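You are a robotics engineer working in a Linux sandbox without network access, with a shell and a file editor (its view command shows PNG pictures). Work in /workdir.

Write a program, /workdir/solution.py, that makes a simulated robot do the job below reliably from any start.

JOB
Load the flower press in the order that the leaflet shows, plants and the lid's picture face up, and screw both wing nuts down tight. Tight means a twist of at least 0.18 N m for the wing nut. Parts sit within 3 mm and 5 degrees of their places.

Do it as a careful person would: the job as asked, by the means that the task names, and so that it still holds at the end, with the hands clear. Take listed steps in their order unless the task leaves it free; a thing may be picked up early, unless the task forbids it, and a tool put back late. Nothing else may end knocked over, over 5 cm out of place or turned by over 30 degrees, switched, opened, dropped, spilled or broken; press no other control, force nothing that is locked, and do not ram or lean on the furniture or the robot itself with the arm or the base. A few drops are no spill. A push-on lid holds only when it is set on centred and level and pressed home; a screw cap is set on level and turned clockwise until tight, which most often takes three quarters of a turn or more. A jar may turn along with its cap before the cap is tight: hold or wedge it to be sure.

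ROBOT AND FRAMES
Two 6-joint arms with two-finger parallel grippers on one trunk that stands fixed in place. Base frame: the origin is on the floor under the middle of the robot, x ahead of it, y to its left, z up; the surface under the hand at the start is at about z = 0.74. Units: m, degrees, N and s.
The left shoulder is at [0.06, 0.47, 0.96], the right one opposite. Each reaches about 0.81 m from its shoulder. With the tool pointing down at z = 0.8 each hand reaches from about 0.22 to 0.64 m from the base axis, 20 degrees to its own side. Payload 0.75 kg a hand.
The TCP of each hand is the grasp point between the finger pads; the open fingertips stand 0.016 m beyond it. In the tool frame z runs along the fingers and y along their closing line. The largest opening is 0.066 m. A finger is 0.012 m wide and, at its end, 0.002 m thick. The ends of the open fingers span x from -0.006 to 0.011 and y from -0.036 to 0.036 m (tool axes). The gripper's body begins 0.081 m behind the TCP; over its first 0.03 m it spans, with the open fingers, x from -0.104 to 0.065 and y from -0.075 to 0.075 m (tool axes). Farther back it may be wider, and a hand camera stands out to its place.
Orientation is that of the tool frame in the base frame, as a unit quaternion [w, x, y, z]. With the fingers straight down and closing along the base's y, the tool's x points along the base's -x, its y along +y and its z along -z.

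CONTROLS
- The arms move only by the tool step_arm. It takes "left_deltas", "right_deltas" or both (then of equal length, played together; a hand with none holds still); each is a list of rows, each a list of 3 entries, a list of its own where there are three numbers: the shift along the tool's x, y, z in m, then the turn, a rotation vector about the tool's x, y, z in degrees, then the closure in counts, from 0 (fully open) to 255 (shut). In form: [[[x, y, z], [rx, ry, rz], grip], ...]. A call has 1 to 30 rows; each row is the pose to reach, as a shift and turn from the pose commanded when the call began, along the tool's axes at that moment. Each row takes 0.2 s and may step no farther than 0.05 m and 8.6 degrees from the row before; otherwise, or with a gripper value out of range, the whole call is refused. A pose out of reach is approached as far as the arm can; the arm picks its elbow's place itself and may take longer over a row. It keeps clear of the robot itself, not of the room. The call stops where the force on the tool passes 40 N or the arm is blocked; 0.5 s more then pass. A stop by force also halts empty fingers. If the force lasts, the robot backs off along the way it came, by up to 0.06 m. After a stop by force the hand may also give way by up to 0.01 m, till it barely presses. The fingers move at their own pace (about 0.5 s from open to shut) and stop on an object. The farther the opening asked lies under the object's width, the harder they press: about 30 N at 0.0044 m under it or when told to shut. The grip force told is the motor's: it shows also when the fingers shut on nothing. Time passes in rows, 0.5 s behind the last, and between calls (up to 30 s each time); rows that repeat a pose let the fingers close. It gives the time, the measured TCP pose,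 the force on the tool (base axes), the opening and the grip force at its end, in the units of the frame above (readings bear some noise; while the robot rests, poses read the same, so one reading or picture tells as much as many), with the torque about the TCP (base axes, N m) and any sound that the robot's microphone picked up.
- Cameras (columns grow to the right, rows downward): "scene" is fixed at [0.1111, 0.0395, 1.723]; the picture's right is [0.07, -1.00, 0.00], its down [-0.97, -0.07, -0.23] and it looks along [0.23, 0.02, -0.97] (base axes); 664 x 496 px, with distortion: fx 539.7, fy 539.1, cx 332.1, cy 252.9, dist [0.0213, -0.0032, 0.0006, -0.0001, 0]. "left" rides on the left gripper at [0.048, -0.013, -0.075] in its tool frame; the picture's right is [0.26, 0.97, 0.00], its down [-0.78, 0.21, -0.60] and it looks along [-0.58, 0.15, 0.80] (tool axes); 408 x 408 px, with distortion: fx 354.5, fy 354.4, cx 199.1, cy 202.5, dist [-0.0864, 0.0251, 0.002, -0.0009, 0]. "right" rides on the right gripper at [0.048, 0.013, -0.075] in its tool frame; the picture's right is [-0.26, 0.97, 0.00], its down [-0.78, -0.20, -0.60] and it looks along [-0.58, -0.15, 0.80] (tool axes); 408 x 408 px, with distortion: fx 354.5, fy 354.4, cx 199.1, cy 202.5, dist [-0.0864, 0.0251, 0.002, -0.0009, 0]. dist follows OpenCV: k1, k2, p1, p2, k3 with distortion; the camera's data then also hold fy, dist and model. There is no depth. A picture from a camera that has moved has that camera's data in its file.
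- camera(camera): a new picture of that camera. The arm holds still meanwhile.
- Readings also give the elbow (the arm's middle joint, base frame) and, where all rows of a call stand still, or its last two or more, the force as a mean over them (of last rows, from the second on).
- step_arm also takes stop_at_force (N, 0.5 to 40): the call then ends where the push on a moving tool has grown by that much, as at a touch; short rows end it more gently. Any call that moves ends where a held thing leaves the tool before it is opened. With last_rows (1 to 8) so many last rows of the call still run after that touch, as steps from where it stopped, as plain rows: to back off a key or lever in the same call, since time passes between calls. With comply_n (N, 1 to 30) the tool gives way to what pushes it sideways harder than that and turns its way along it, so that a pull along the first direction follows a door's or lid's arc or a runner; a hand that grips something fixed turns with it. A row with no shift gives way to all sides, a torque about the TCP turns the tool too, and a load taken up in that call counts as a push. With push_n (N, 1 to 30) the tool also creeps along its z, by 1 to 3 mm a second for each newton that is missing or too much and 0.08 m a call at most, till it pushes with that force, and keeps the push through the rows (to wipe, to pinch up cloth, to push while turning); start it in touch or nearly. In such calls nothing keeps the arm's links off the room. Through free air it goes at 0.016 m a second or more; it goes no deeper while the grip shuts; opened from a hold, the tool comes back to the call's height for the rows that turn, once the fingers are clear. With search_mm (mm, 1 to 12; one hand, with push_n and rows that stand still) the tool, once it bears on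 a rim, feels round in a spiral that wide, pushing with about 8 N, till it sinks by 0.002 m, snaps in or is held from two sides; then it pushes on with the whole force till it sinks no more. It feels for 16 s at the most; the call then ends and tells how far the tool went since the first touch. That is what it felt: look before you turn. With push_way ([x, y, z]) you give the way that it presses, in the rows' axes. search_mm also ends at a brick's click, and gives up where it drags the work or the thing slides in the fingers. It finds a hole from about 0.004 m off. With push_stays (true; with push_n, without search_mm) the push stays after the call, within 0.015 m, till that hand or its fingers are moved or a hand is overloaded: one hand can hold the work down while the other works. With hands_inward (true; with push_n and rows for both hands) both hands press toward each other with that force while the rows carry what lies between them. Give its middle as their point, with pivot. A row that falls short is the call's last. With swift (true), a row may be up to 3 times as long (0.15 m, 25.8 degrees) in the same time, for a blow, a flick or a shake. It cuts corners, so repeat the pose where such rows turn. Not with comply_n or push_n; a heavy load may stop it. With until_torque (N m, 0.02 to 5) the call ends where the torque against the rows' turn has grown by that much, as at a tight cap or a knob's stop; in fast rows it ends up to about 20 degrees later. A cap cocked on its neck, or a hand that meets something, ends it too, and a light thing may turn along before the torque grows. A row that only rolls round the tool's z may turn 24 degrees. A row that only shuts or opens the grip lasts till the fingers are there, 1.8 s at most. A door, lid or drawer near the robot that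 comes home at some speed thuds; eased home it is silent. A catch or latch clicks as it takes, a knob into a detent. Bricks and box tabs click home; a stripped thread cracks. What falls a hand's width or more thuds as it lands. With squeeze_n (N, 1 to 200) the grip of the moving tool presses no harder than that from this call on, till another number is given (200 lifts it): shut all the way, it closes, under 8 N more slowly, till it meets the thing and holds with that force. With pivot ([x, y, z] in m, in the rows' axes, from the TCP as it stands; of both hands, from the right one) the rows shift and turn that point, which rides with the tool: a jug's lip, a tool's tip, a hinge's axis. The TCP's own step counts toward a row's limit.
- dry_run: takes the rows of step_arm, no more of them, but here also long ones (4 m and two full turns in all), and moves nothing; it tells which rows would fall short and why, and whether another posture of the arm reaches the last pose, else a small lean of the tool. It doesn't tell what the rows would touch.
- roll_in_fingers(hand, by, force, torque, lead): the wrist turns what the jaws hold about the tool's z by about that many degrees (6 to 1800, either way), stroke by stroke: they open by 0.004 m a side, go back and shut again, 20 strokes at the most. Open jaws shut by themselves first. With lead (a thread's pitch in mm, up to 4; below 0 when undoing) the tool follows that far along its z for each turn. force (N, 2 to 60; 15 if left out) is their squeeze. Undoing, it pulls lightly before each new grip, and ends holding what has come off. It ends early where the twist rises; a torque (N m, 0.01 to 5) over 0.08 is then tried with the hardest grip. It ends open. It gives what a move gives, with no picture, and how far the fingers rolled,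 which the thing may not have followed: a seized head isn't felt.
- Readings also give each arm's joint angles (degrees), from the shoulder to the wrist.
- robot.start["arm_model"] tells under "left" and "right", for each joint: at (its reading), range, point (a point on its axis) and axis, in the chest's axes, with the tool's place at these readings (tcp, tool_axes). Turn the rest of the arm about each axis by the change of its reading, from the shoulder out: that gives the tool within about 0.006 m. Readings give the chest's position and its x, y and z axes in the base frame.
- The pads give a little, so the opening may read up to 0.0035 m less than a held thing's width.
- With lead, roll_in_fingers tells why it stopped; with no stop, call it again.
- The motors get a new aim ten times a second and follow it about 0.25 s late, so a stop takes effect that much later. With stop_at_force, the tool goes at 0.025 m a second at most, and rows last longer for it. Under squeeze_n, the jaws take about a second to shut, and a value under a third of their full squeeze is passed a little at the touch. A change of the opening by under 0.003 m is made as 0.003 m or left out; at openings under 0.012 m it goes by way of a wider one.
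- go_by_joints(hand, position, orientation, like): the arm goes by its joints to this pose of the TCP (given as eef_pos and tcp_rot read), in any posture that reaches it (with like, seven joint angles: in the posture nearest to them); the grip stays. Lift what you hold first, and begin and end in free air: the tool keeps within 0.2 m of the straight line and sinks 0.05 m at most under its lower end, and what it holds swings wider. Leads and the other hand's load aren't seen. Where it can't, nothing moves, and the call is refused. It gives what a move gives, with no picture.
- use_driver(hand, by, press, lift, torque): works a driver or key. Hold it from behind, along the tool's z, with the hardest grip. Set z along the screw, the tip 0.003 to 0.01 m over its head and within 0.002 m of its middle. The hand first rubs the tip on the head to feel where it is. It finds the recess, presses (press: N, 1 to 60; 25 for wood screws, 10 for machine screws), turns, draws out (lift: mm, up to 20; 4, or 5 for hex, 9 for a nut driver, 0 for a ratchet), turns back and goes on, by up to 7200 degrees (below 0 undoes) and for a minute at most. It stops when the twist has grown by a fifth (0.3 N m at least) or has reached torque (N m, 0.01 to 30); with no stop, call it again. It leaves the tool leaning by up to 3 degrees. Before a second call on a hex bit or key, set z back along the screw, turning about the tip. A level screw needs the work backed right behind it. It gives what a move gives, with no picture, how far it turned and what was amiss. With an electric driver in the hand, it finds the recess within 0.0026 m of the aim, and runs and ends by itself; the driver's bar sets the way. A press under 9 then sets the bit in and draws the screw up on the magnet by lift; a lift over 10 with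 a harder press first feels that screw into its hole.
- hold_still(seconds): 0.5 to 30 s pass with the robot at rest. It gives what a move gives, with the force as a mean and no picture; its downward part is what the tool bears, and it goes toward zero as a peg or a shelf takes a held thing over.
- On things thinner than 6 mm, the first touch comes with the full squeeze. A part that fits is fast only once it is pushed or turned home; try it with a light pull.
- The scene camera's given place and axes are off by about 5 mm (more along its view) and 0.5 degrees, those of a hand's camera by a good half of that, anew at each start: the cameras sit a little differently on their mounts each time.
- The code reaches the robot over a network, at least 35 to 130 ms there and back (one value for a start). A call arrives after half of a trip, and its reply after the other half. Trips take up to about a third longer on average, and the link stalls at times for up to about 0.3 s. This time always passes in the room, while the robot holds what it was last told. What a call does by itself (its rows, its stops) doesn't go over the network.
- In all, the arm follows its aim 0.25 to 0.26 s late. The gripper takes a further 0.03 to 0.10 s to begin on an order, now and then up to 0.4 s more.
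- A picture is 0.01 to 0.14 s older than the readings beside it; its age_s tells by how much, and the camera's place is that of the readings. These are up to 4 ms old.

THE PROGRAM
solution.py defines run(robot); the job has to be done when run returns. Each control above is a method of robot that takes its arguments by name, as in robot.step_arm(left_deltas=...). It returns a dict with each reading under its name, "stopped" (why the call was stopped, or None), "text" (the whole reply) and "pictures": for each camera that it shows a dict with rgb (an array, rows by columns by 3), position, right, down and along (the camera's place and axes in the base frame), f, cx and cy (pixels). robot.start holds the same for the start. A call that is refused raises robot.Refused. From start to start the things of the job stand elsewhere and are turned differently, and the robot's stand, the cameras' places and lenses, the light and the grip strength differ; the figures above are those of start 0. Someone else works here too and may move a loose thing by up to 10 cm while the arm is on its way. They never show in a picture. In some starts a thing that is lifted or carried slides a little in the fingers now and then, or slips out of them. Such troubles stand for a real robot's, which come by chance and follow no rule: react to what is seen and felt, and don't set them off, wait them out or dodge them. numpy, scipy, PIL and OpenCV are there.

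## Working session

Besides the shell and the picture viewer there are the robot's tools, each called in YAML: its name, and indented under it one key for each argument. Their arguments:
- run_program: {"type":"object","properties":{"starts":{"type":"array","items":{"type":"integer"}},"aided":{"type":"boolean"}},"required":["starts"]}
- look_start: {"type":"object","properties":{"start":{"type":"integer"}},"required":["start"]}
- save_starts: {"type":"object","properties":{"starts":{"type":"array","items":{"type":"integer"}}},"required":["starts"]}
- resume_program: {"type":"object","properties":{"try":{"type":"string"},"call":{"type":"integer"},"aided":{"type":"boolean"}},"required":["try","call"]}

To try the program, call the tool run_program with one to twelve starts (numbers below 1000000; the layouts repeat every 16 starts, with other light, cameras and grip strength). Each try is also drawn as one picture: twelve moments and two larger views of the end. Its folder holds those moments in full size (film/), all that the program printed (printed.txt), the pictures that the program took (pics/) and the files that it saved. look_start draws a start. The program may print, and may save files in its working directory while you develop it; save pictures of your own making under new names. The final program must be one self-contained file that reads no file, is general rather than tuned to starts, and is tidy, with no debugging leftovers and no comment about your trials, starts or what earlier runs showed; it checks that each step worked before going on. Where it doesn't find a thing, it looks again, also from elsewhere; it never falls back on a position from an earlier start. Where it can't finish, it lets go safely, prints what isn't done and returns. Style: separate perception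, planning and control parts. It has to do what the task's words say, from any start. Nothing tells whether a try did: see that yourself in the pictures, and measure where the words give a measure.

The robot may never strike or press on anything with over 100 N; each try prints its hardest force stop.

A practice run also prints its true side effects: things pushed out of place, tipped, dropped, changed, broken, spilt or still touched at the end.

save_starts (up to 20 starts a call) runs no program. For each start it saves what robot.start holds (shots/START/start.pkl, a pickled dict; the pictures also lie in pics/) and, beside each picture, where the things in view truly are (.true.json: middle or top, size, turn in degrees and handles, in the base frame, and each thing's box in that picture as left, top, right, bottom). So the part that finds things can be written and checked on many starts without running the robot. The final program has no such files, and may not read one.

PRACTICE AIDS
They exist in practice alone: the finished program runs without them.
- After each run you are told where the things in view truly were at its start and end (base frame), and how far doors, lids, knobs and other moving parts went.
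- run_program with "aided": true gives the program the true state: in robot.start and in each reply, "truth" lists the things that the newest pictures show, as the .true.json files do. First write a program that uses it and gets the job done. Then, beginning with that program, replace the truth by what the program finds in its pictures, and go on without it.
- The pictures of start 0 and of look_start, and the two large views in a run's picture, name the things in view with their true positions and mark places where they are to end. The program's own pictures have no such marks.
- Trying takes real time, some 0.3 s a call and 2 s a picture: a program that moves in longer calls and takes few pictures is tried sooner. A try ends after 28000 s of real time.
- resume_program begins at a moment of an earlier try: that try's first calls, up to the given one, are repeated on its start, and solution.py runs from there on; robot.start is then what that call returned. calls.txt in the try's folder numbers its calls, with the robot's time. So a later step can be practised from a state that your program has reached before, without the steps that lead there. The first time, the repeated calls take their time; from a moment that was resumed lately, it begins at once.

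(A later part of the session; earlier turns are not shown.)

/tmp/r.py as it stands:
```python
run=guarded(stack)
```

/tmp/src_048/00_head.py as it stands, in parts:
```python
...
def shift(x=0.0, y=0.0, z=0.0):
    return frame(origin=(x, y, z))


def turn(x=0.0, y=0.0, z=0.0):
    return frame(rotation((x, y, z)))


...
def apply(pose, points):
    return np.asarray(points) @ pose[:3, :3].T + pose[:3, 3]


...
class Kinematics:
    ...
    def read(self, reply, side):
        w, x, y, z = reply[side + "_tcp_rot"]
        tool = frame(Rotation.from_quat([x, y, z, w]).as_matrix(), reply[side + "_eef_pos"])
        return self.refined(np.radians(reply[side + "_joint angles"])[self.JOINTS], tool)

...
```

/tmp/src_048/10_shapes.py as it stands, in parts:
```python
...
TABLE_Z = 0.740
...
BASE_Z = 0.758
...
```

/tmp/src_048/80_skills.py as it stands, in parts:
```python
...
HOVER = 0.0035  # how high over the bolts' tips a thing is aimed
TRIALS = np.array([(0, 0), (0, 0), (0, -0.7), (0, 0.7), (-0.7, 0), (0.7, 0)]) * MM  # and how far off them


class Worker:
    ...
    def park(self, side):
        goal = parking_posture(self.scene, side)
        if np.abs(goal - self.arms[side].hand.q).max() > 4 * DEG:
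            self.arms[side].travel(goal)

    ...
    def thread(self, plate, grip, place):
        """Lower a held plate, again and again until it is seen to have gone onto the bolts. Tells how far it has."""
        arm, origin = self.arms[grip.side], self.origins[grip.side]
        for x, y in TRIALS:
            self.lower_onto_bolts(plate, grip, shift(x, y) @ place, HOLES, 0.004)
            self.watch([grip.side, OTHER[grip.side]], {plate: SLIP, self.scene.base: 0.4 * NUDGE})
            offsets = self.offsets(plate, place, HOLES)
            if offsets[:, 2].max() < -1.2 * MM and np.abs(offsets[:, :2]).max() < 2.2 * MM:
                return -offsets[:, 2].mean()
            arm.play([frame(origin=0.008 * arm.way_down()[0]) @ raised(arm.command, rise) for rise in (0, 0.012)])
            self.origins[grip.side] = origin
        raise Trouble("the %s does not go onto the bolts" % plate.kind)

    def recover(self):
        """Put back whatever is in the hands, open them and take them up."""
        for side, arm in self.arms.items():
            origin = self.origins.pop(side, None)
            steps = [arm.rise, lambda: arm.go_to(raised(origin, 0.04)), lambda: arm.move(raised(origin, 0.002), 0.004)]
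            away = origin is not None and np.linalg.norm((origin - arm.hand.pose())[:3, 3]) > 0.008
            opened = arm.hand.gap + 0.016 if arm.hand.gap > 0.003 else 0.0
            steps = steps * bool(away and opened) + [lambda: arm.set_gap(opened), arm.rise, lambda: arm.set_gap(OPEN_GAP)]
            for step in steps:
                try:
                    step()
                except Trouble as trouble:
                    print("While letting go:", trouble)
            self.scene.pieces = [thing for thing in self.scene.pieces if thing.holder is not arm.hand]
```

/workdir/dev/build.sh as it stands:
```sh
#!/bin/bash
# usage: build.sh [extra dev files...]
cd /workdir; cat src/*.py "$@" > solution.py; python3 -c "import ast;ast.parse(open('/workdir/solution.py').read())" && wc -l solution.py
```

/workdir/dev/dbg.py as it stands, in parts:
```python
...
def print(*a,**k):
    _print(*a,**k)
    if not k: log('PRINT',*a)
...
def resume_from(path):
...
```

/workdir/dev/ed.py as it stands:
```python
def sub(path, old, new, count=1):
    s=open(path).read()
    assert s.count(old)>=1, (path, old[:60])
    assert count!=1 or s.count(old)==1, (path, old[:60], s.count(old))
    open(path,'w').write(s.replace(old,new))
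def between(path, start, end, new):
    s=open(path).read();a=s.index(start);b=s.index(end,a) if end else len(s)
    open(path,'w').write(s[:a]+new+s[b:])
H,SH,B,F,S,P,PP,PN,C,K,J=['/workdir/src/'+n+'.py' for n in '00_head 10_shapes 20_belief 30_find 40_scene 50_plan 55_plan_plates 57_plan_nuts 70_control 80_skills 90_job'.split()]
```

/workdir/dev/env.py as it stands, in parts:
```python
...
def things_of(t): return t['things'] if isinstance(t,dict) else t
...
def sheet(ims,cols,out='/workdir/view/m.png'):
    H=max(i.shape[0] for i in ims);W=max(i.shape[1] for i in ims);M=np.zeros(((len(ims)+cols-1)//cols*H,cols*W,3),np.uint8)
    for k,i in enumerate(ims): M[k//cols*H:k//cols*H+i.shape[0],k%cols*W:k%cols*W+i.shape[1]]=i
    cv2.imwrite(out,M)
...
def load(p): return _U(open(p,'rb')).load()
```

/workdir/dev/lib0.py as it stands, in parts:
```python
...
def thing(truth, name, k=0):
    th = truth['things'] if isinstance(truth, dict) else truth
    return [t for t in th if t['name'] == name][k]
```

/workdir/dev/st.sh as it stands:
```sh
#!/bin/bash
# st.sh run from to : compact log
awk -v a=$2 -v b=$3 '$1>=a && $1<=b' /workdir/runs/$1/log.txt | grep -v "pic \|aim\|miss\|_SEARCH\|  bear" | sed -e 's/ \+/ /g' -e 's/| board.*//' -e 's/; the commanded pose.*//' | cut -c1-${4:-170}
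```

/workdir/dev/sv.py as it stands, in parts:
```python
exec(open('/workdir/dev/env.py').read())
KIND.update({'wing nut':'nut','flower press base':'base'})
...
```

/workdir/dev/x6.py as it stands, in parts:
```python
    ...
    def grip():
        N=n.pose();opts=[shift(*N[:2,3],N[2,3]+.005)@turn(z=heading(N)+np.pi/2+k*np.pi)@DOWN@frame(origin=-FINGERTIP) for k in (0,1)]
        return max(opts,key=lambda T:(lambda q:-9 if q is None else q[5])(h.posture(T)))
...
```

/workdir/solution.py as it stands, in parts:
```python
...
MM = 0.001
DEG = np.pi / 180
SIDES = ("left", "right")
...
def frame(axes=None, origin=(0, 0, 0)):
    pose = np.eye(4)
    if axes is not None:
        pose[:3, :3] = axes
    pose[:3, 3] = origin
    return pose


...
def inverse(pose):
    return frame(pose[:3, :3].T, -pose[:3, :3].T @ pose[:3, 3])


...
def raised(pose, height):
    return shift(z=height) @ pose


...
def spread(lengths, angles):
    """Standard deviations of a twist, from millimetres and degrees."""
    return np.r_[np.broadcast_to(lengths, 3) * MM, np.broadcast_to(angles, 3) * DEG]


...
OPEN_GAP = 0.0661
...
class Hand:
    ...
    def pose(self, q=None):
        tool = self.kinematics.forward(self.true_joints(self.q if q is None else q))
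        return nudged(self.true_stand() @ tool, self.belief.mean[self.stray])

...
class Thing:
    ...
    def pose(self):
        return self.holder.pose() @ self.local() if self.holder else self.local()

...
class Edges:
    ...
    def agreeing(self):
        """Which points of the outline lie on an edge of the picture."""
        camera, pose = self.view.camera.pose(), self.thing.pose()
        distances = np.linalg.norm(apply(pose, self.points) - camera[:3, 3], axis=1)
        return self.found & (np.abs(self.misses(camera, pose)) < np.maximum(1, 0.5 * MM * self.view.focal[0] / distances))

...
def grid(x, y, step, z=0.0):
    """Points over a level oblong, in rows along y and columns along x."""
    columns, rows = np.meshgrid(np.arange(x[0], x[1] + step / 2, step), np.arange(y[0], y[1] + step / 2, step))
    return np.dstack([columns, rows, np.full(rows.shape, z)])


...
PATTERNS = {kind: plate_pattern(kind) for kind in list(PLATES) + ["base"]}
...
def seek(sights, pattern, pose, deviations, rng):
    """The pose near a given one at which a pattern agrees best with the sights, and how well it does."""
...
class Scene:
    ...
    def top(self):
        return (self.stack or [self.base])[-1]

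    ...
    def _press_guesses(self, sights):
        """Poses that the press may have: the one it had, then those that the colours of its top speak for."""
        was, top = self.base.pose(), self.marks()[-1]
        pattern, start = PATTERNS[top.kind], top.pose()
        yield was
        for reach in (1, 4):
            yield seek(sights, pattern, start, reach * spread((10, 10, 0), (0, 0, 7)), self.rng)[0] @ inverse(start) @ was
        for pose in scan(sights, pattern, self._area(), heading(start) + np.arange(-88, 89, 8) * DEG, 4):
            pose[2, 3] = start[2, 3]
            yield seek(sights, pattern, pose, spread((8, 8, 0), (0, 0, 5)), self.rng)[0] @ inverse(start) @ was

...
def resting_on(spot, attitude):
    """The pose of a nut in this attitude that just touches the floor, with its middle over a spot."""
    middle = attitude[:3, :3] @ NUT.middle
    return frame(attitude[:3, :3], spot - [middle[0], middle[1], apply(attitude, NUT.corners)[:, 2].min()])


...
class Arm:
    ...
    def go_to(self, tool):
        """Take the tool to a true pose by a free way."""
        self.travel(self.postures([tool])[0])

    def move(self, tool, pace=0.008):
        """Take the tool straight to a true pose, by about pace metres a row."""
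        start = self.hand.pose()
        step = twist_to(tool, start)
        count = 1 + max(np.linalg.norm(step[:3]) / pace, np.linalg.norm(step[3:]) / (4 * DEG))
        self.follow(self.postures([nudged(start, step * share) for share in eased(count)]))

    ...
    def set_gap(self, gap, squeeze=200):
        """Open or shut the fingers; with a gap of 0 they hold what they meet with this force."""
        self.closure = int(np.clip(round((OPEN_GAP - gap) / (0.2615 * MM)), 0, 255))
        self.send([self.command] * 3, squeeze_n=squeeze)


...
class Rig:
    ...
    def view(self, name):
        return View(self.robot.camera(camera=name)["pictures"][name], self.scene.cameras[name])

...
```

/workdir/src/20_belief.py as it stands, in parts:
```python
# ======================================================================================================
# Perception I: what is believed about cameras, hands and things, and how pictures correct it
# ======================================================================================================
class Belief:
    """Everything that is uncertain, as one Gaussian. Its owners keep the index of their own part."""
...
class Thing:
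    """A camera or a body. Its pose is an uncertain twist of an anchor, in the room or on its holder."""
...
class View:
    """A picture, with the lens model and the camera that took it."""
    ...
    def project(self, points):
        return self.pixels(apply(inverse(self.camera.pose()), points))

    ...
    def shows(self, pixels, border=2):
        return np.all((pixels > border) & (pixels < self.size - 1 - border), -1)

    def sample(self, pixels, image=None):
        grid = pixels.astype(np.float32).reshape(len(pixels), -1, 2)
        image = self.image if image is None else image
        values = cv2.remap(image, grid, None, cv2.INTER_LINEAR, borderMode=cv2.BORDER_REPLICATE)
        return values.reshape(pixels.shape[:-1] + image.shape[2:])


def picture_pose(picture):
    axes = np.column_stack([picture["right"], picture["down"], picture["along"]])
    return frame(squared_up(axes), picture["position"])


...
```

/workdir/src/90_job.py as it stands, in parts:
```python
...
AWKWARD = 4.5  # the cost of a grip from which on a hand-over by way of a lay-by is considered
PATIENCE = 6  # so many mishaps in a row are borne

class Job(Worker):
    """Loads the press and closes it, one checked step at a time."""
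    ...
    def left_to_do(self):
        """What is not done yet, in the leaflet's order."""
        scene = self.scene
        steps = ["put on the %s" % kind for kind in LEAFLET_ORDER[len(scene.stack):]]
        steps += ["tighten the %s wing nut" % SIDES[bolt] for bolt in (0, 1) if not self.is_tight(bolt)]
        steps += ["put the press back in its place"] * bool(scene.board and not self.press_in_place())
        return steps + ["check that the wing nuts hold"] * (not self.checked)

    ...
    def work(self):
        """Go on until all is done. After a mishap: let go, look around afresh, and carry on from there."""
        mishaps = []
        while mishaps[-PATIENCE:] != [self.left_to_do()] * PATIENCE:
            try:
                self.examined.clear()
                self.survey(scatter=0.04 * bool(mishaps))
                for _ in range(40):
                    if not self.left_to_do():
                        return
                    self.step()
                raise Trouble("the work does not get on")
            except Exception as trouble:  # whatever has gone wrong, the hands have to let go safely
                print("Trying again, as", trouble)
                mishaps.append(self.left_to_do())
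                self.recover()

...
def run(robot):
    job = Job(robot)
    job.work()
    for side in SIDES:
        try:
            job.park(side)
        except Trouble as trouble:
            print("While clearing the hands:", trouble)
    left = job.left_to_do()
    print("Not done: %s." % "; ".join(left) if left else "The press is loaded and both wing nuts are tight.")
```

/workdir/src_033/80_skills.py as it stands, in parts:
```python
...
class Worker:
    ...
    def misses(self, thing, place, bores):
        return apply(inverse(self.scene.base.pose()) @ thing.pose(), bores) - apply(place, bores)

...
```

```bash
cd /workdir; ls runs/047_start109/s0*.pkl | xargs -n1 basename | tr '\n' ' '; dev/st.sh 047_start109 300 420 200 | grep -E "=>|LOAD|ASIDE|PRINT|SURVEY|TEXT"; cat dev/r.py
```

```text
s0023.pkl s0088.pkl s0132.pkl s0170.pkl s0217.pkl s0271.pkl s0371.pkl s0411.pkl s0449.pkl s0489.pkl s0528.pkl s0565.pkl  371 814 PUT_ASIDE card@[374 133 750] t0 7.998340823799939
 384 866 TEXT stops so far: 1, the hardest at 42 N stopped in row 4 (left hand): the force on the tool passed its limit at 42 N (the readings are from after the stop)
 384 866 PRINT Trying again, as the left arm was stopped in row 4 (left hand): the force on the tool passed its limit at 42 N (the readings are from after the stop)
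 390 875 SURVEY
 411 935 => base@[507 48 758] t0 lid@[ 396 -238 752] t0 card@[374 133 750] t0 nut@[451 306 748] t102 nut@[ 561 -223 745] t81
 411 935 PUT_ASIDE card@[374 133 750] t0 7.993039188380083
resume_from('/workdir/runs/040_start24/s0717.pkl')
_i0=Job.__init__
def _i1(self,robot):
    _i0(self,robot);self.checked=False;self.turning=None;self.running_twist={s:[0.06] for s in SIDES}
Job.__init__=_i1
```

```bash
cd /workdir; cat > dev/r.py <<'E'
resume_from('/workdir/runs/047_start109/s0371.pkl')
_sn=Job.step_nuts
def _stop(self): raise SystemExit
Job.step_nuts=lambda self: (self.scene.tight.extend([None,None]),setattr(self,'left_to_do',lambda: []))
E
dev/build.sh dev/dbg.py dev/r.py
```

```text
2901 solution.py
```

resume_program:
  try: "047_start109"
  call: 371
  aided: true

```text
start 109: the program ran to its end; ended at 1192 s after 168 calls; force stops 0; side effects: none; picture: runs/049_start109/film.png
truly, at the start (base frame, m): flower press base middle [0.505, 0.055, 0.769], turned -90.0 degrees; corrugated card middle [0.33, 0.17, 0.757], turned -89.0 degrees; pansy blotter middle [0.33, -0.062, 0.767], turned -91.0 degrees; corrugated card middle [0.418, 0.17, 0.757], turned -92.0 degrees; fern blotter middle [0.418, -0.06, 0.767], turned -89.0 degrees; corrugated card middle [0.59, 0.17, 0.757], turned -89.0 degrees; flower press lid middle [0.373, -0.149, 0.758], turned -168.0 degrees; wing nut middle [0.451, 0.318, 0.747], turned 171.0 degrees; wing nut middle [0.557, -0.21, 0.747], turned -164.0 degrees; flower press board middle [0.455, 0.055, 0.747], turned -90.0 degrees
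truly, at the end (base frame, m): flower press base middle [0.507, 0.049, 0.769], turned -90.0 degrees; corrugated card middle [0.508, 0.048, 0.771], turned -90.0 degrees; pansy blotter middle [0.508, 0.048, 0.763], turned -90.0 degrees; corrugated card middle [0.508, 0.048, 0.76], turned -90.0 degrees; fern blotter middle [0.507, 0.048, 0.769], turned -90.0 degrees; corrugated card middle [0.508, 0.048, 0.766], turned -90.0 degrees; flower press lid middle [0.508, 0.048, 0.779], turned -90.0 degrees; wing nut middle [0.451, 0.318, 0.747], turned 171.0 degrees; wing nut middle [0.557, -0.21, 0.747], turned -164.0 degrees
The press is loaded and both wing nuts are tight.
calls 539 robot s 1192 real s 327 cpu 67
```

```bash
cd /workdir; dev/st.sh 049_start109 371 540 170 | grep -E "=>|LOAD|ASIDE|PRINT|SURVEY|TEXT|TAKE|SET_DOWN|SEAT"; awk '$1>=380 && $1<=388' runs/049_start109/moves.txt | cut -c1-150
```

```text
 371 0 PUT_ASIDE card@[374 133 750] t0 7.998340823799939
 371 0 TAKE card@[374 133 750] t0 grip(left w56 lean0 x45 c7.9)->[418 167 759] t0 lean0
 388 857 SET_DOWN card@[375 135 794] t1 grip(left w56 lean0 x45 c7.9)->[418 167 759] t0 lean0
 395 868 SURVEY
 416 926 => base@[507 48 758] t0 lid@[ 396 -238 752] t0 card@[417 166 759] t0 nut@[449 305 749] t101 nut@[ 563 -223 745] t84
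 416 926 LOAD grip(left w56 lean16 x-15 c2.0)->[507 48 774] t0 lean16 card@[417 166 759] t0
 416 926 TAKE card@[417 166 759] t0 grip(left w56 lean16 x-15 c2.0)->[507 48 774] t0 lean16
 455 1004 SEAT card@[508 46 774] t0
 455 1004 PUT_ASIDE lid@[ 396 -238 752] t0 4.660570399823394
 455 1004 TAKE lid@[ 396 -238 752] t0 grip(right w56 lean0 x0 c3.1)->[419 -63 767] t0 lean0
 471 1036 SET_DOWN lid@[ 398 -238 797] t1 grip(right w56 lean0 x0 c3.1)->[419 -63 767] t0 lean0
 480 1053 SURVEY
 501 1111 => base@[507 47 758] t0 lid@[419 -66 767] t0 nut@[450 305 748] t101 nut@[ 563 -222 746] t82
 501 1111 LOAD grip(left w56 lean24 x0 c2.4)->[507 47 786] t0 lean24 lid@[419 -66 767] t0
 501 1111 TAKE lid@[419 -66 767] t0 grip(left w56 lean24 x0 c2.4)->[507 47 786] t0 lean24
 535 1174 SEAT lid@[509 45 786] t0
 539 1192 PRINT The press is loaded and both wing nuts are tight.
 539 1192 PRINT calls 539 robot s 1192 real s 327 cpu 67
380 l n5 q [ 50.6  43.   81.6   0.2  55.4 -39.9] cmd-q [ 0.2 -0.8 -0.9  0.1  0.1  0.2] F [-2.2, 2.3, 1.6] gap 65.6 
381 l n3 q [ 50.5  43.5  81.6   0.4  54.5 -40.1] cmd-q [-0.2 -0.6 -0.4 -0.1  0.4 -0. ] F [0.8, -1.2, 0.4] gap 65.6 
382 l n3 q [ 50.6  43.6  81.6   0.1  55.5 -39.9] cmd-q [ 0.2 -0.6 -0.3 -0.1  0.2  0.3] F [0.3, -0.2, -0.2] gap 65.6 
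383 l n2 q [ 50.5  43.7  81.6   0.5  55.1 -39.9] cmd-q [-0.1 -0.6 -0.4 -0.1 -0.3 -0.2] F [-0.9, 1.1, 3.6] gap 65.6 
385 l n3 q [ 50.4  43.6  81.6   0.5  54.7 -40. ] cmd-q [-0.1 -0.6 -0.5 -0.1  0.1 -0.1] F [-0.5, 0.4, 5.7] gap 55.6 
387 l n7 q [ 50.4  38.6  81.5   0.2  59.7 -39.9] cmd-q [-0.1 -1.8 -1.6 -0.1  0.6  0.3] F [0.4, 0.7, -1.7] gap 55.6 
```

```bash
cd /workdir; export OMP_NUM_THREADS=1; cat > /tmp/l.py <<'E'
exec(open('/workdir/dev/env.py').read())
import json
ims=[]
for s in range(16,32):
    best=None
    for k in (s,s-16,s+16,s+32):
        if k>59: continue
        st=pickle.load(open(f'/workdir/shots/{k}/start.pkl','rb'))
        T=things_of(json.load(open(glob.glob(f'/workdir/shots/{k}/pics/*scene*.true.json')[0])))
        b=[t for t in T if t['name'] in('flower press base',)]
        if not b: continue
        kit=shift(*b[0]['centre'][:2],BASE_Z)@turn(z=-np.pi/2)
        pic=st['pictures']['scene'];v=View(pic,Thing(Belief(),picture_pose(pic)))
        u,w=np.meshgrid(np.linspace(-.2,.2,480),np.linspace(1,0,330))
        P=np.dstack([u,.1385+w*(.332-.1385),TABLE_Z-BASE_Z+w*.265])
        px=v.project(apply(kit,P));im=v.sample(px)
        sc=v.shows(px).mean()*1000+im.mean()*.1
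        if best is None or sc>best[0]: best=(sc,k,im)
    im=np.ascontiguousarray((255*(best[2][:,:,::-1]/255)**.7).astype(np.uint8));cv2.putText(im,str(best[1]),(400,30),0,1,(0,0,255),2);ims.append(im)
sheet(ims,4)
E
python3 /tmp/l.py
```

```text
(no output)
```

View /workdir/view/m.png

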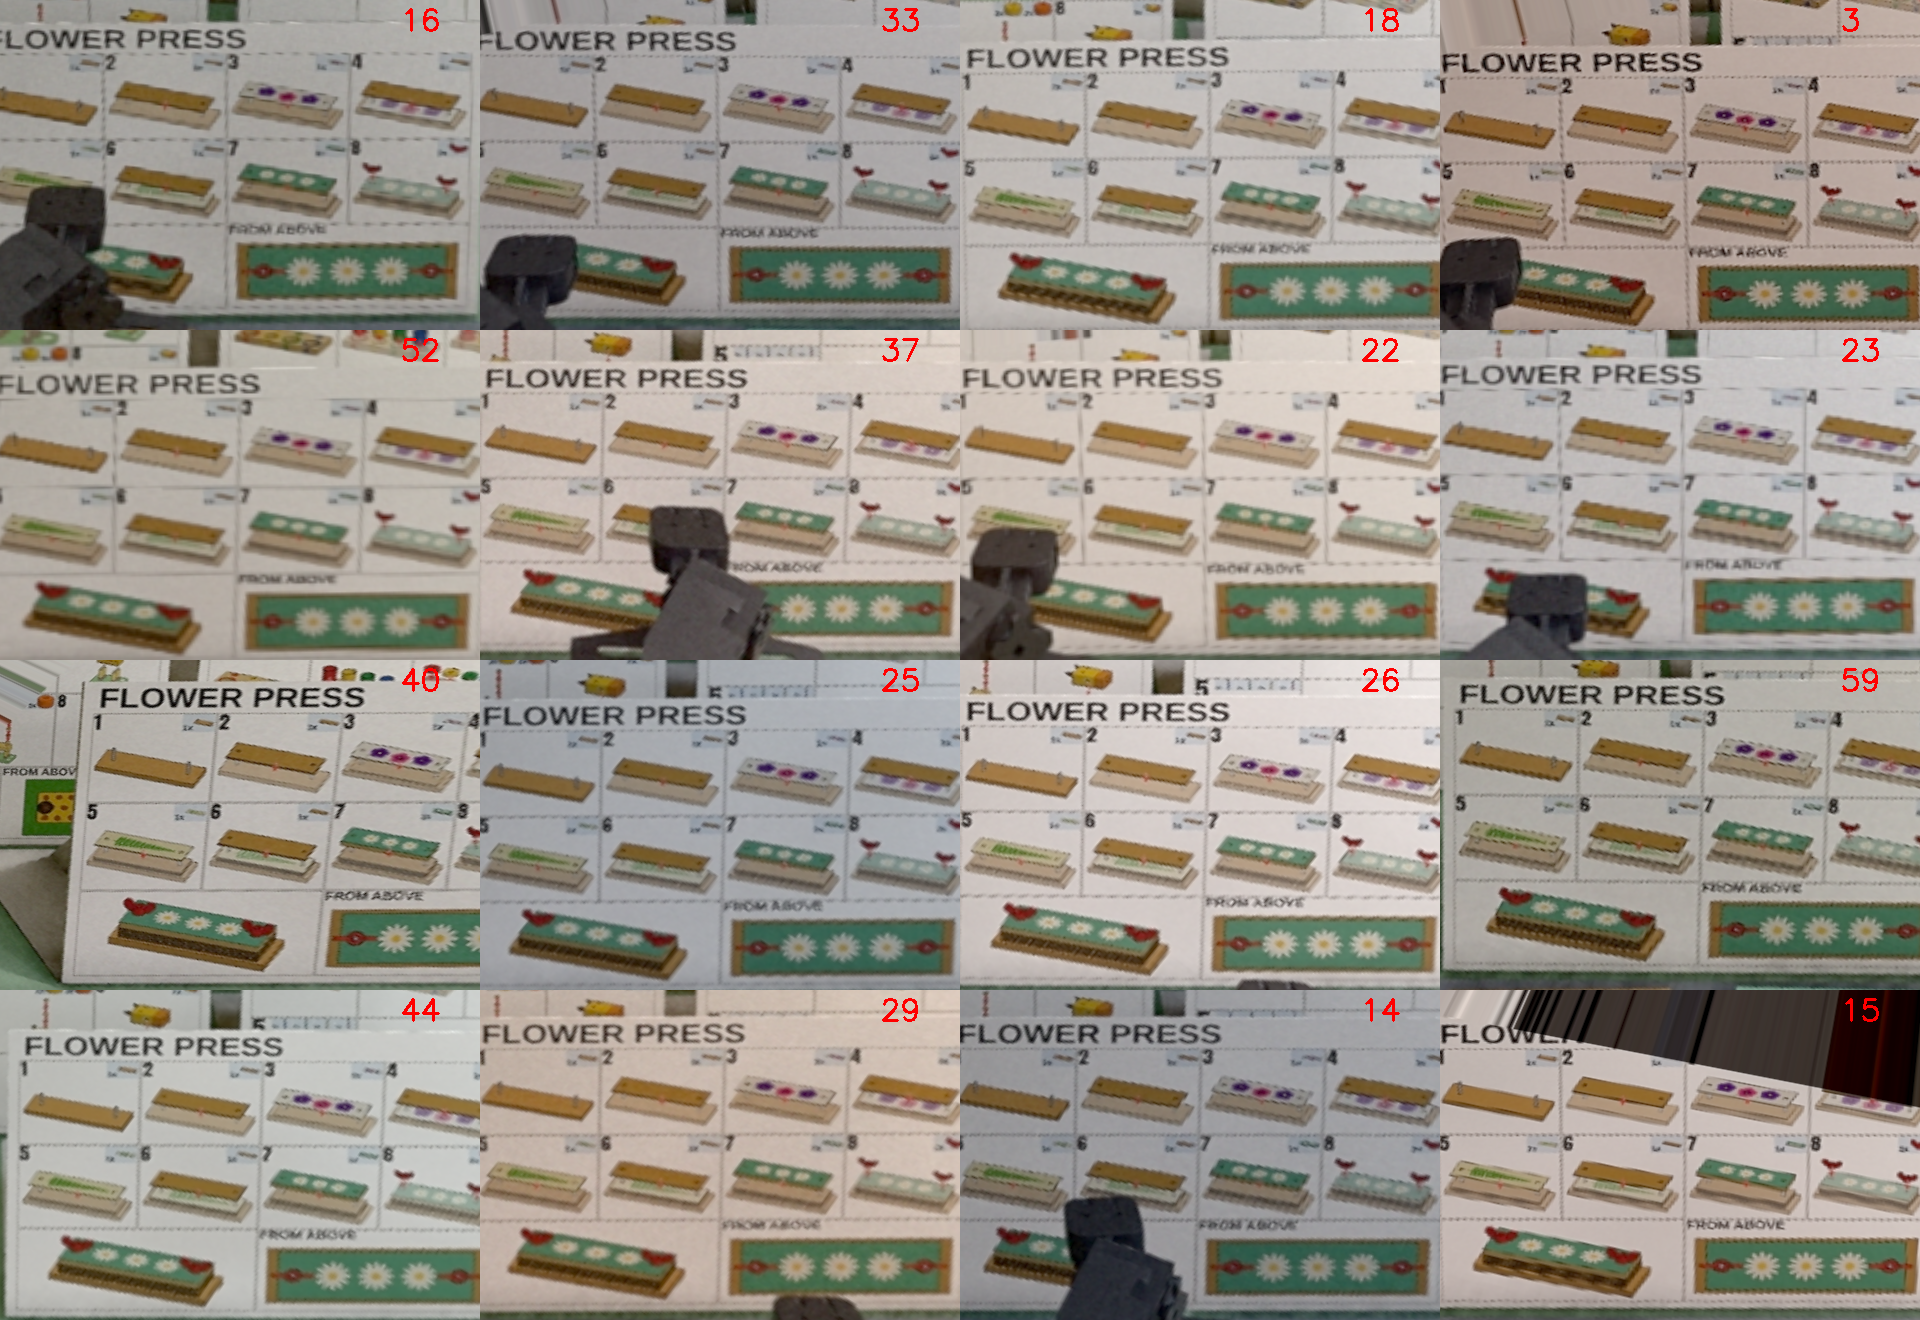

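```bash
cd /workdir; cat > /tmp/e.py <<'E'
exec(open('/workdir/dev/ed.py').read())
sub(J,'''        while mishaps[-PATIENCE:] != [self.left_to_do()] * PATIENCE:''','''        while len(mishaps) < 4 * PATIENCE and mishaps[-PATIENCE:] != [self.left_to_do()] * PATIENCE:''')
sub(J,'''PATIENCE = 6  # so many mishaps in a row are borne''','''PATIENCE = 6  # so many mishaps are borne without any progress, and four times as many in all''')
E
python3 /tmp/e.py; awk 'length>120 {print FILENAME": "FNR": "$0}' src/*.py
```

```text
src/10_shapes.py: 168:     return np.clip(((red - np.maximum(green, blue) - 0.6 * np.abs(green - blue)) / (red + green + 25) - 0.1) / 0.3, 0, 1)
src/20_belief.py: 221:         return self.found & (np.abs(self.misses(camera, pose)) < np.maximum(1, 0.5 * MM * self.view.focal[0] / distances))
src/20_belief.py: 235:         rows = np.c_[-slope, -np.cross(points - camera[:3, 3], slope), slope, np.cross(points - pose[:3, 3], slope), miss]
src/20_belief.py: 300:         marks = np.array([agreeing[edge == number].mean() for number in set(edge) - {1, 3} if (edge == number).sum() > 4])
src/40_scene.py: 178:             yield seek(sights, pattern, start, reach * spread((10, 10, 0), (0, 0, 7)), self.rng)[0] @ inverse(start) @ was
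src/40_scene.py: 256:         """Find afresh, and roughly, the nuts that are not yet tight. Two that lie close together are told apart by turns."""
src/50_plan.py: 128:         points = grid((-1, 1), (-1, 1), 0.5).reshape(-1, 3) * [*size, 0] + [*middle + scene.rng.normal(0, scatter, 2), 0]
src/57_plan_nuts.py: 170:         at_rest = [resting_on(spot, frame(grip.goal[:3, :3]) @ turn(x=6 * DEG) @ turn(z=roll * DEG)) for roll in (11, -11)]
src/80_skills.py: 234:             steps = steps * bool(away and opened) + [lambda: arm.set_gap(opened), arm.rise, lambda: arm.set_gap(OPEN_GAP)]
```

```bash
cd /workdir; cat > /tmp/e.py <<'E'
exec(open('/workdir/dev/ed.py').read())
sub(SH,'''    return np.clip(((red - np.maximum(green, blue) - 0.6 * np.abs(green - blue)) / (red + green + 25) - 0.1) / 0.3, 0, 1)''',
'''    excess = red - np.maximum(green, blue) - 0.6 * np.abs(green - blue)
    return np.clip((excess / (red + green + 25) - 0.1) / 0.3, 0, 1)''')
sub(B,'''        return self.found & (np.abs(self.misses(camera, pose)) < np.maximum(1, 0.5 * MM * self.view.focal[0] / distances))''',
'''        tolerances = np.maximum(1, 0.5 * MM * self.view.focal[0] / distances)
        return self.found & (np.abs(self.misses(camera, pose)) < tolerances)''')
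sub(B,'''        rows = np.c_[-slope, -np.cross(points - camera[:3, 3], slope), slope, np.cross(points - pose[:3, 3], slope), miss]''',
'''        rows = np.c_[-slope, -np.cross(points - camera[:3, 3], slope),
                     slope, np.cross(points - pose[:3, 3], slope), miss]''')
sub(B,'''        marks = np.array([agreeing[edge == number].mean() for number in set(edge) - {1, 3} if (edge == number).sum() > 4])''',
'''        marks = [edge == number for number in set(edge) - {1, 3}]
        marks = np.array([agreeing[mark].mean() for mark in marks if mark.sum() > 4])''')
sub(S,'''            yield seek(sights, pattern, start, reach * spread((10, 10, 0), (0, 0, 7)), self.rng)[0] @ inverse(start) @ was''',
'''            yield seek(sights, pattern, start, reach * spread((10, 10, 0), (0, 0, 7)), self.rng)[0] @ top_to_base''')
sub(S,'''            yield seek(sights, pattern, pose, spread((8, 8, 0), (0, 0, 5)), self.rng)[0] @ inverse(start) @ was''',
'''            yield seek(sights, pattern, pose, spread((8, 8, 0), (0, 0, 5)), self.rng)[0] @ top_to_base''')
sub(S,'''        pattern, start = PATTERNS[top.kind], top.pose()
''','''        pattern, start, top_to_base = PATTERNS[top.kind], top.pose(), inverse(top.pose()) @ was
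''')
sub(S,'''"""Find afresh, and roughly, the nuts that are not yet tight. Two that lie close together are told apart by turns."""''',
'''"""Find afresh, and roughly, the nuts that are not yet tight. Close neighbours are told apart by turns."""''')
sub(P,'''        points = grid((-1, 1), (-1, 1), 0.5).reshape(-1, 3) * [*size, 0] + [*middle + scene.rng.normal(0, scatter, 2), 0]
        yield apply(scene.kit(), points), distances, elevations''',
'''        points = grid((-1, 1), (-1, 1), 0.5).reshape(-1, 3) * [*size, 0]
        yield apply(scene.kit() @ shift(*scene.rng.normal(middle, scatter)), points), distances, elevations''')
sub(PN,'''        at_rest = [resting_on(spot, frame(grip.goal[:3, :3]) @ turn(x=6 * DEG) @ turn(z=roll * DEG)) for roll in (11, -11)]''',
'''        tipped = frame(grip.goal[:3, :3]) @ turn(x=6 * DEG)
        at_rest = [resting_on(spot, tipped @ turn(z=roll * DEG)) for roll in (11, -11)]''')
between(K,'    def recover(self):','\0' if False else '            self.scene.pieces = [thing for thing in self.scene.pieces if thing.holder is not arm.hand]','''    def put_back(self, arm):
        """Take what a hand still holds back to where it came from."""
        origin = self.origins.pop(arm.side, None)
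        if origin is not None and arm.hand.gap > EMPTY and np.linalg.norm((origin - arm.hand.pose())[:3, 3]) > 0.008:
            do_what_can_be_done(arm.rise, lambda: arm.go_to(raised(origin, 0.04)),
                                lambda: arm.move(raised(origin, 0.002), 0.004))

    def recover(self):
        """Put back whatever is in the hands, open them and take them up. Empty fingers stay shut till they are up."""
        for arm in self.arms.values():
            self.put_back(arm)
            opened = arm.hand.gap + 0.016 if arm.hand.gap > EMPTY else 0.0
            do_what_can_be_done(lambda: arm.set_gap(opened), arm.rise, lambda: arm.set_gap(OPEN_GAP))
''')
sub(K,'''TRIALS = np.array([(0, 0), (0, 0), (0, -0.7), (0, 0.7), (-0.7, 0), (0.7, 0)]) * MM  # and how far off them

''','''AIMS = np.array([(0, 0), (0, 0), (0, -0.7), (0, 0.7), (-0.7, 0), (0.7, 0)]) * MM  # and how far off them, in turn
EMPTY = 0.003  # the gap under which shut fingers hold nothing


def do_what_can_be_done(*steps):
    for step in steps:
        try:
            step()
        except Trouble as trouble:
            print("While clearing the hands:", trouble)

''')
sub(K,'for x, y in TRIALS:','for x, y in AIMS:')
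between(J,'    for side in SIDES:\n        try:\n            job.park(side)','    left = job.left_to_do()','''    do_what_can_be_done(*[functools.partial(job.park, side) for side in SIDES])
''')
E
python3 /tmp/e.py; awk 'length>120 {print FILENAME": "FNR": "$0}' src/*.py; tail -22 src/80_skills.py; tail -9 src/90_job.py; dev/build.sh dev/dbg.py; python3 -c "import ast;ast.parse(open('solution.py').read())"; cat dev/sv.py | head -40
```

```text
            self.watch([grip.side, OTHER[grip.side]], {plate: SLIP, self.scene.base: 0.4 * NUDGE})
            offsets = self.offsets(plate, place, HOLES)
            if offsets[:, 2].max() < -1.2 * MM and np.abs(offsets[:, :2]).max() < 2.2 * MM:
                return -offsets[:, 2].mean()
            arm.play([frame(origin=0.008 * arm.way_down()[0]) @ raised(arm.command, rise) for rise in (0, 0.012)])
            self.origins[grip.side] = origin
        raise Trouble("the %s does not go onto the bolts" % plate.kind)

    def put_back(self, arm):
        """Take what a hand still holds back to where it came from."""
        origin = self.origins.pop(arm.side, None)
        if origin is not None and arm.hand.gap > EMPTY and np.linalg.norm((origin - arm.hand.pose())[:3, 3]) > 0.008:
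            do_what_can_be_done(arm.rise, lambda: arm.go_to(raised(origin, 0.04)),
                                lambda: arm.move(raised(origin, 0.002), 0.004))

    def recover(self):
        """Put back whatever is in the hands, open them and take them up. Empty fingers stay shut till they are up."""
        for arm in self.arms.values():
            self.put_back(arm)
            opened = arm.hand.gap + 0.016 if arm.hand.gap > EMPTY else 0.0
            do_what_can_be_done(lambda: arm.set_gap(opened), arm.rise, lambda: arm.set_gap(OPEN_GAP))
            self.scene.pieces = [thing for thing in self.scene.pieces if thing.holder is not arm.hand]
        self.slide_misses.append(np.clip(miss, -0.004, 0.004))


def run(robot):
    job = Job(robot)
    job.work()
    do_what_can_be_done(*[functools.partial(job.park, side) for side in SIDES])
    left = job.left_to_do()
    print("Not done: %s." % "; ".join(left) if left else "The press is loaded and both wing nuts are tight.")
2907 solution.py
exec(open('/workdir/dev/env.py').read())
KIND.update({'wing nut':'nut','flower press base':'base'})
def replay(path):
    sc,*_=load(path);sc.threaded=set();V=pickle.load(open(path.replace('.pkl','_views.pkl'),'rb'));sights=[];T={}
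    for v in V:
        for s,h in sc.hands.items(): h.moved_to(v['q'][s],v['gap'][s])
        view=View(v['pic'],sc.cameras[v['cam']])
        for t in v['truth'] or []: T[(t['name'],tuple(np.round(t['centre'],2)))]=t
        if not sc.board:
            if sc.find_kit(view): sc.find_resting_plates(sc.sight(view))
            continue
        b=sc.board.pose();f=sc.register(view)
        for s in sights: s.shift(sc.board.pose()@inverse(b))
        if f or not sc.vague(view.camera): sights.append(sc.sight(view))
    return sc,sights,list(T.values())
def report(sc,T):
    b=[t for t in T if t['name']=='flower press board'];off=np.r_[np.array(b[0]['centre'][:2])-sc.board.pose()[:2,3],0] if b else 0;out=[];used=[]
    for p in [sc.base]+[p for p in sc.pieces if p not in sc.stack]:
        c=apply(p.pose(),NUT.middle if p.kind=='nut' else (0,0,.011) if p.kind=='base' else (0,0,-p.shape.thickness/2))+off
        C=[t for t in T if KIND.get(t['name'])==p.kind]
        if not C: out.append(p.kind+'?');continue
        t=min(C,key=lambda t:np.linalg.norm(t['centre']-c));e=(c-t['centre'])/MM;y=wrapped(heading(p.pose())-t['yaw']*DEG,np.pi)/DEG
        bad=np.abs(e).max()>(5 if p.kind=='nut' else 2.6) or (p.kind!='nut' and (abs(y)>2 or abs(slant(p.pose())/DEG-t['tilt'])>2.5))
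        out.append(('**%s%s y%.0f t%.0f/%d**'%(p.kind,e.round().astype(int),y,slant(p.pose())/DEG,t['tilt'])) if bad else p.kind)
    want=list(LEAFLET_ORDER[len(sc.stack):])
    for p in sc.loose(*PLATES): want.remove(p.kind)
    return 'stack %d '%len(sc.stack)+' '.join(out)+(' MISSING %s'%want if want else '')
_f=Scene._fit_to
def _ft(self,sights,things):
    r=_f(self,sights,things)
    if os.environ.get("V"): print("   ",[t.kind for t in things],(things[0].pose()[:3,3]*1000).round() if things else "","%.2f"%r)
    return r
Scene._fit_to=_ft
if __name__=='__main__':
    for path in sys.argv[1:]:
        t0=time.time();sc,sights,T=replay(path);t1=time.time()
        r=sc.find_press(sights)
        if len(sc.stack)<6: sc.find_plates(sights)
        t2=time.time();sc.find_nuts(sights)
        print(path[-28:-4],r,report(sc,T),'%.0f+%.0f+%.0fs'%(t1-t0,t2-t1,time.time()-t2),flush=True)
```

```bash
cd /workdir; export OMP_NUM_THREADS=1; (timeout 400 python3 dev/sv.py runs/048_start120/survey0000.pkl runs/048_start120/survey0176.pkl runs/048_start114/survey0*[0-9].pkl > /tmp/s0.txt 2>&1 &); timeout 400 python3 dev/sv.py runs/048_start112/survey0*[0-9].pkl runs/048_start127/survey0*[0-9].pkl; sleep 15; cat /tmp/s0.txt
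```

```text
/048_start112/survey0000 True stack 0 base lid card card card fern pansy nut nut 8+9+17s
/048_start112/survey0057 True stack 0 base lid card card card fern pansy nut nut 3+8+17s
/048_start112/survey0139 True stack 1 base lid card card fern pansy nut nut 3+8+18s
/048_start127/survey0000 True stack 0 base lid card card card nut nut MISSING ['pansy', 'fern'] 6+8+14s
/048_start127/survey0079 True stack 1 base lid card card nut nut MISSING ['pansy', 'fern'] 3+8+18s
/048_start127/survey0125 True stack 1 base lid card card fern pansy nut nut 3+8+18s
/048_start120/survey0000 True stack 0 base lid card card card fern pansy nut nut 7+9+17s
/048_start120/survey0176 True stack 3 base lid card fern nut nut 3+5+17s
/048_start114/survey0000 True stack 0 base lid card card card fern pansy nut nut 9+8+18s
/048_start114/survey0087 True stack 1 base lid card card pansy nut nut MISSING ['fern'] 4+8+18s
/048_start114/survey0135 True stack 1 base lid card card pansy nut nut MISSING ['fern'] 3+8+21s
/048_start114/survey0238 True stack 3 base lid card fern nut nut 3+4+17s
```

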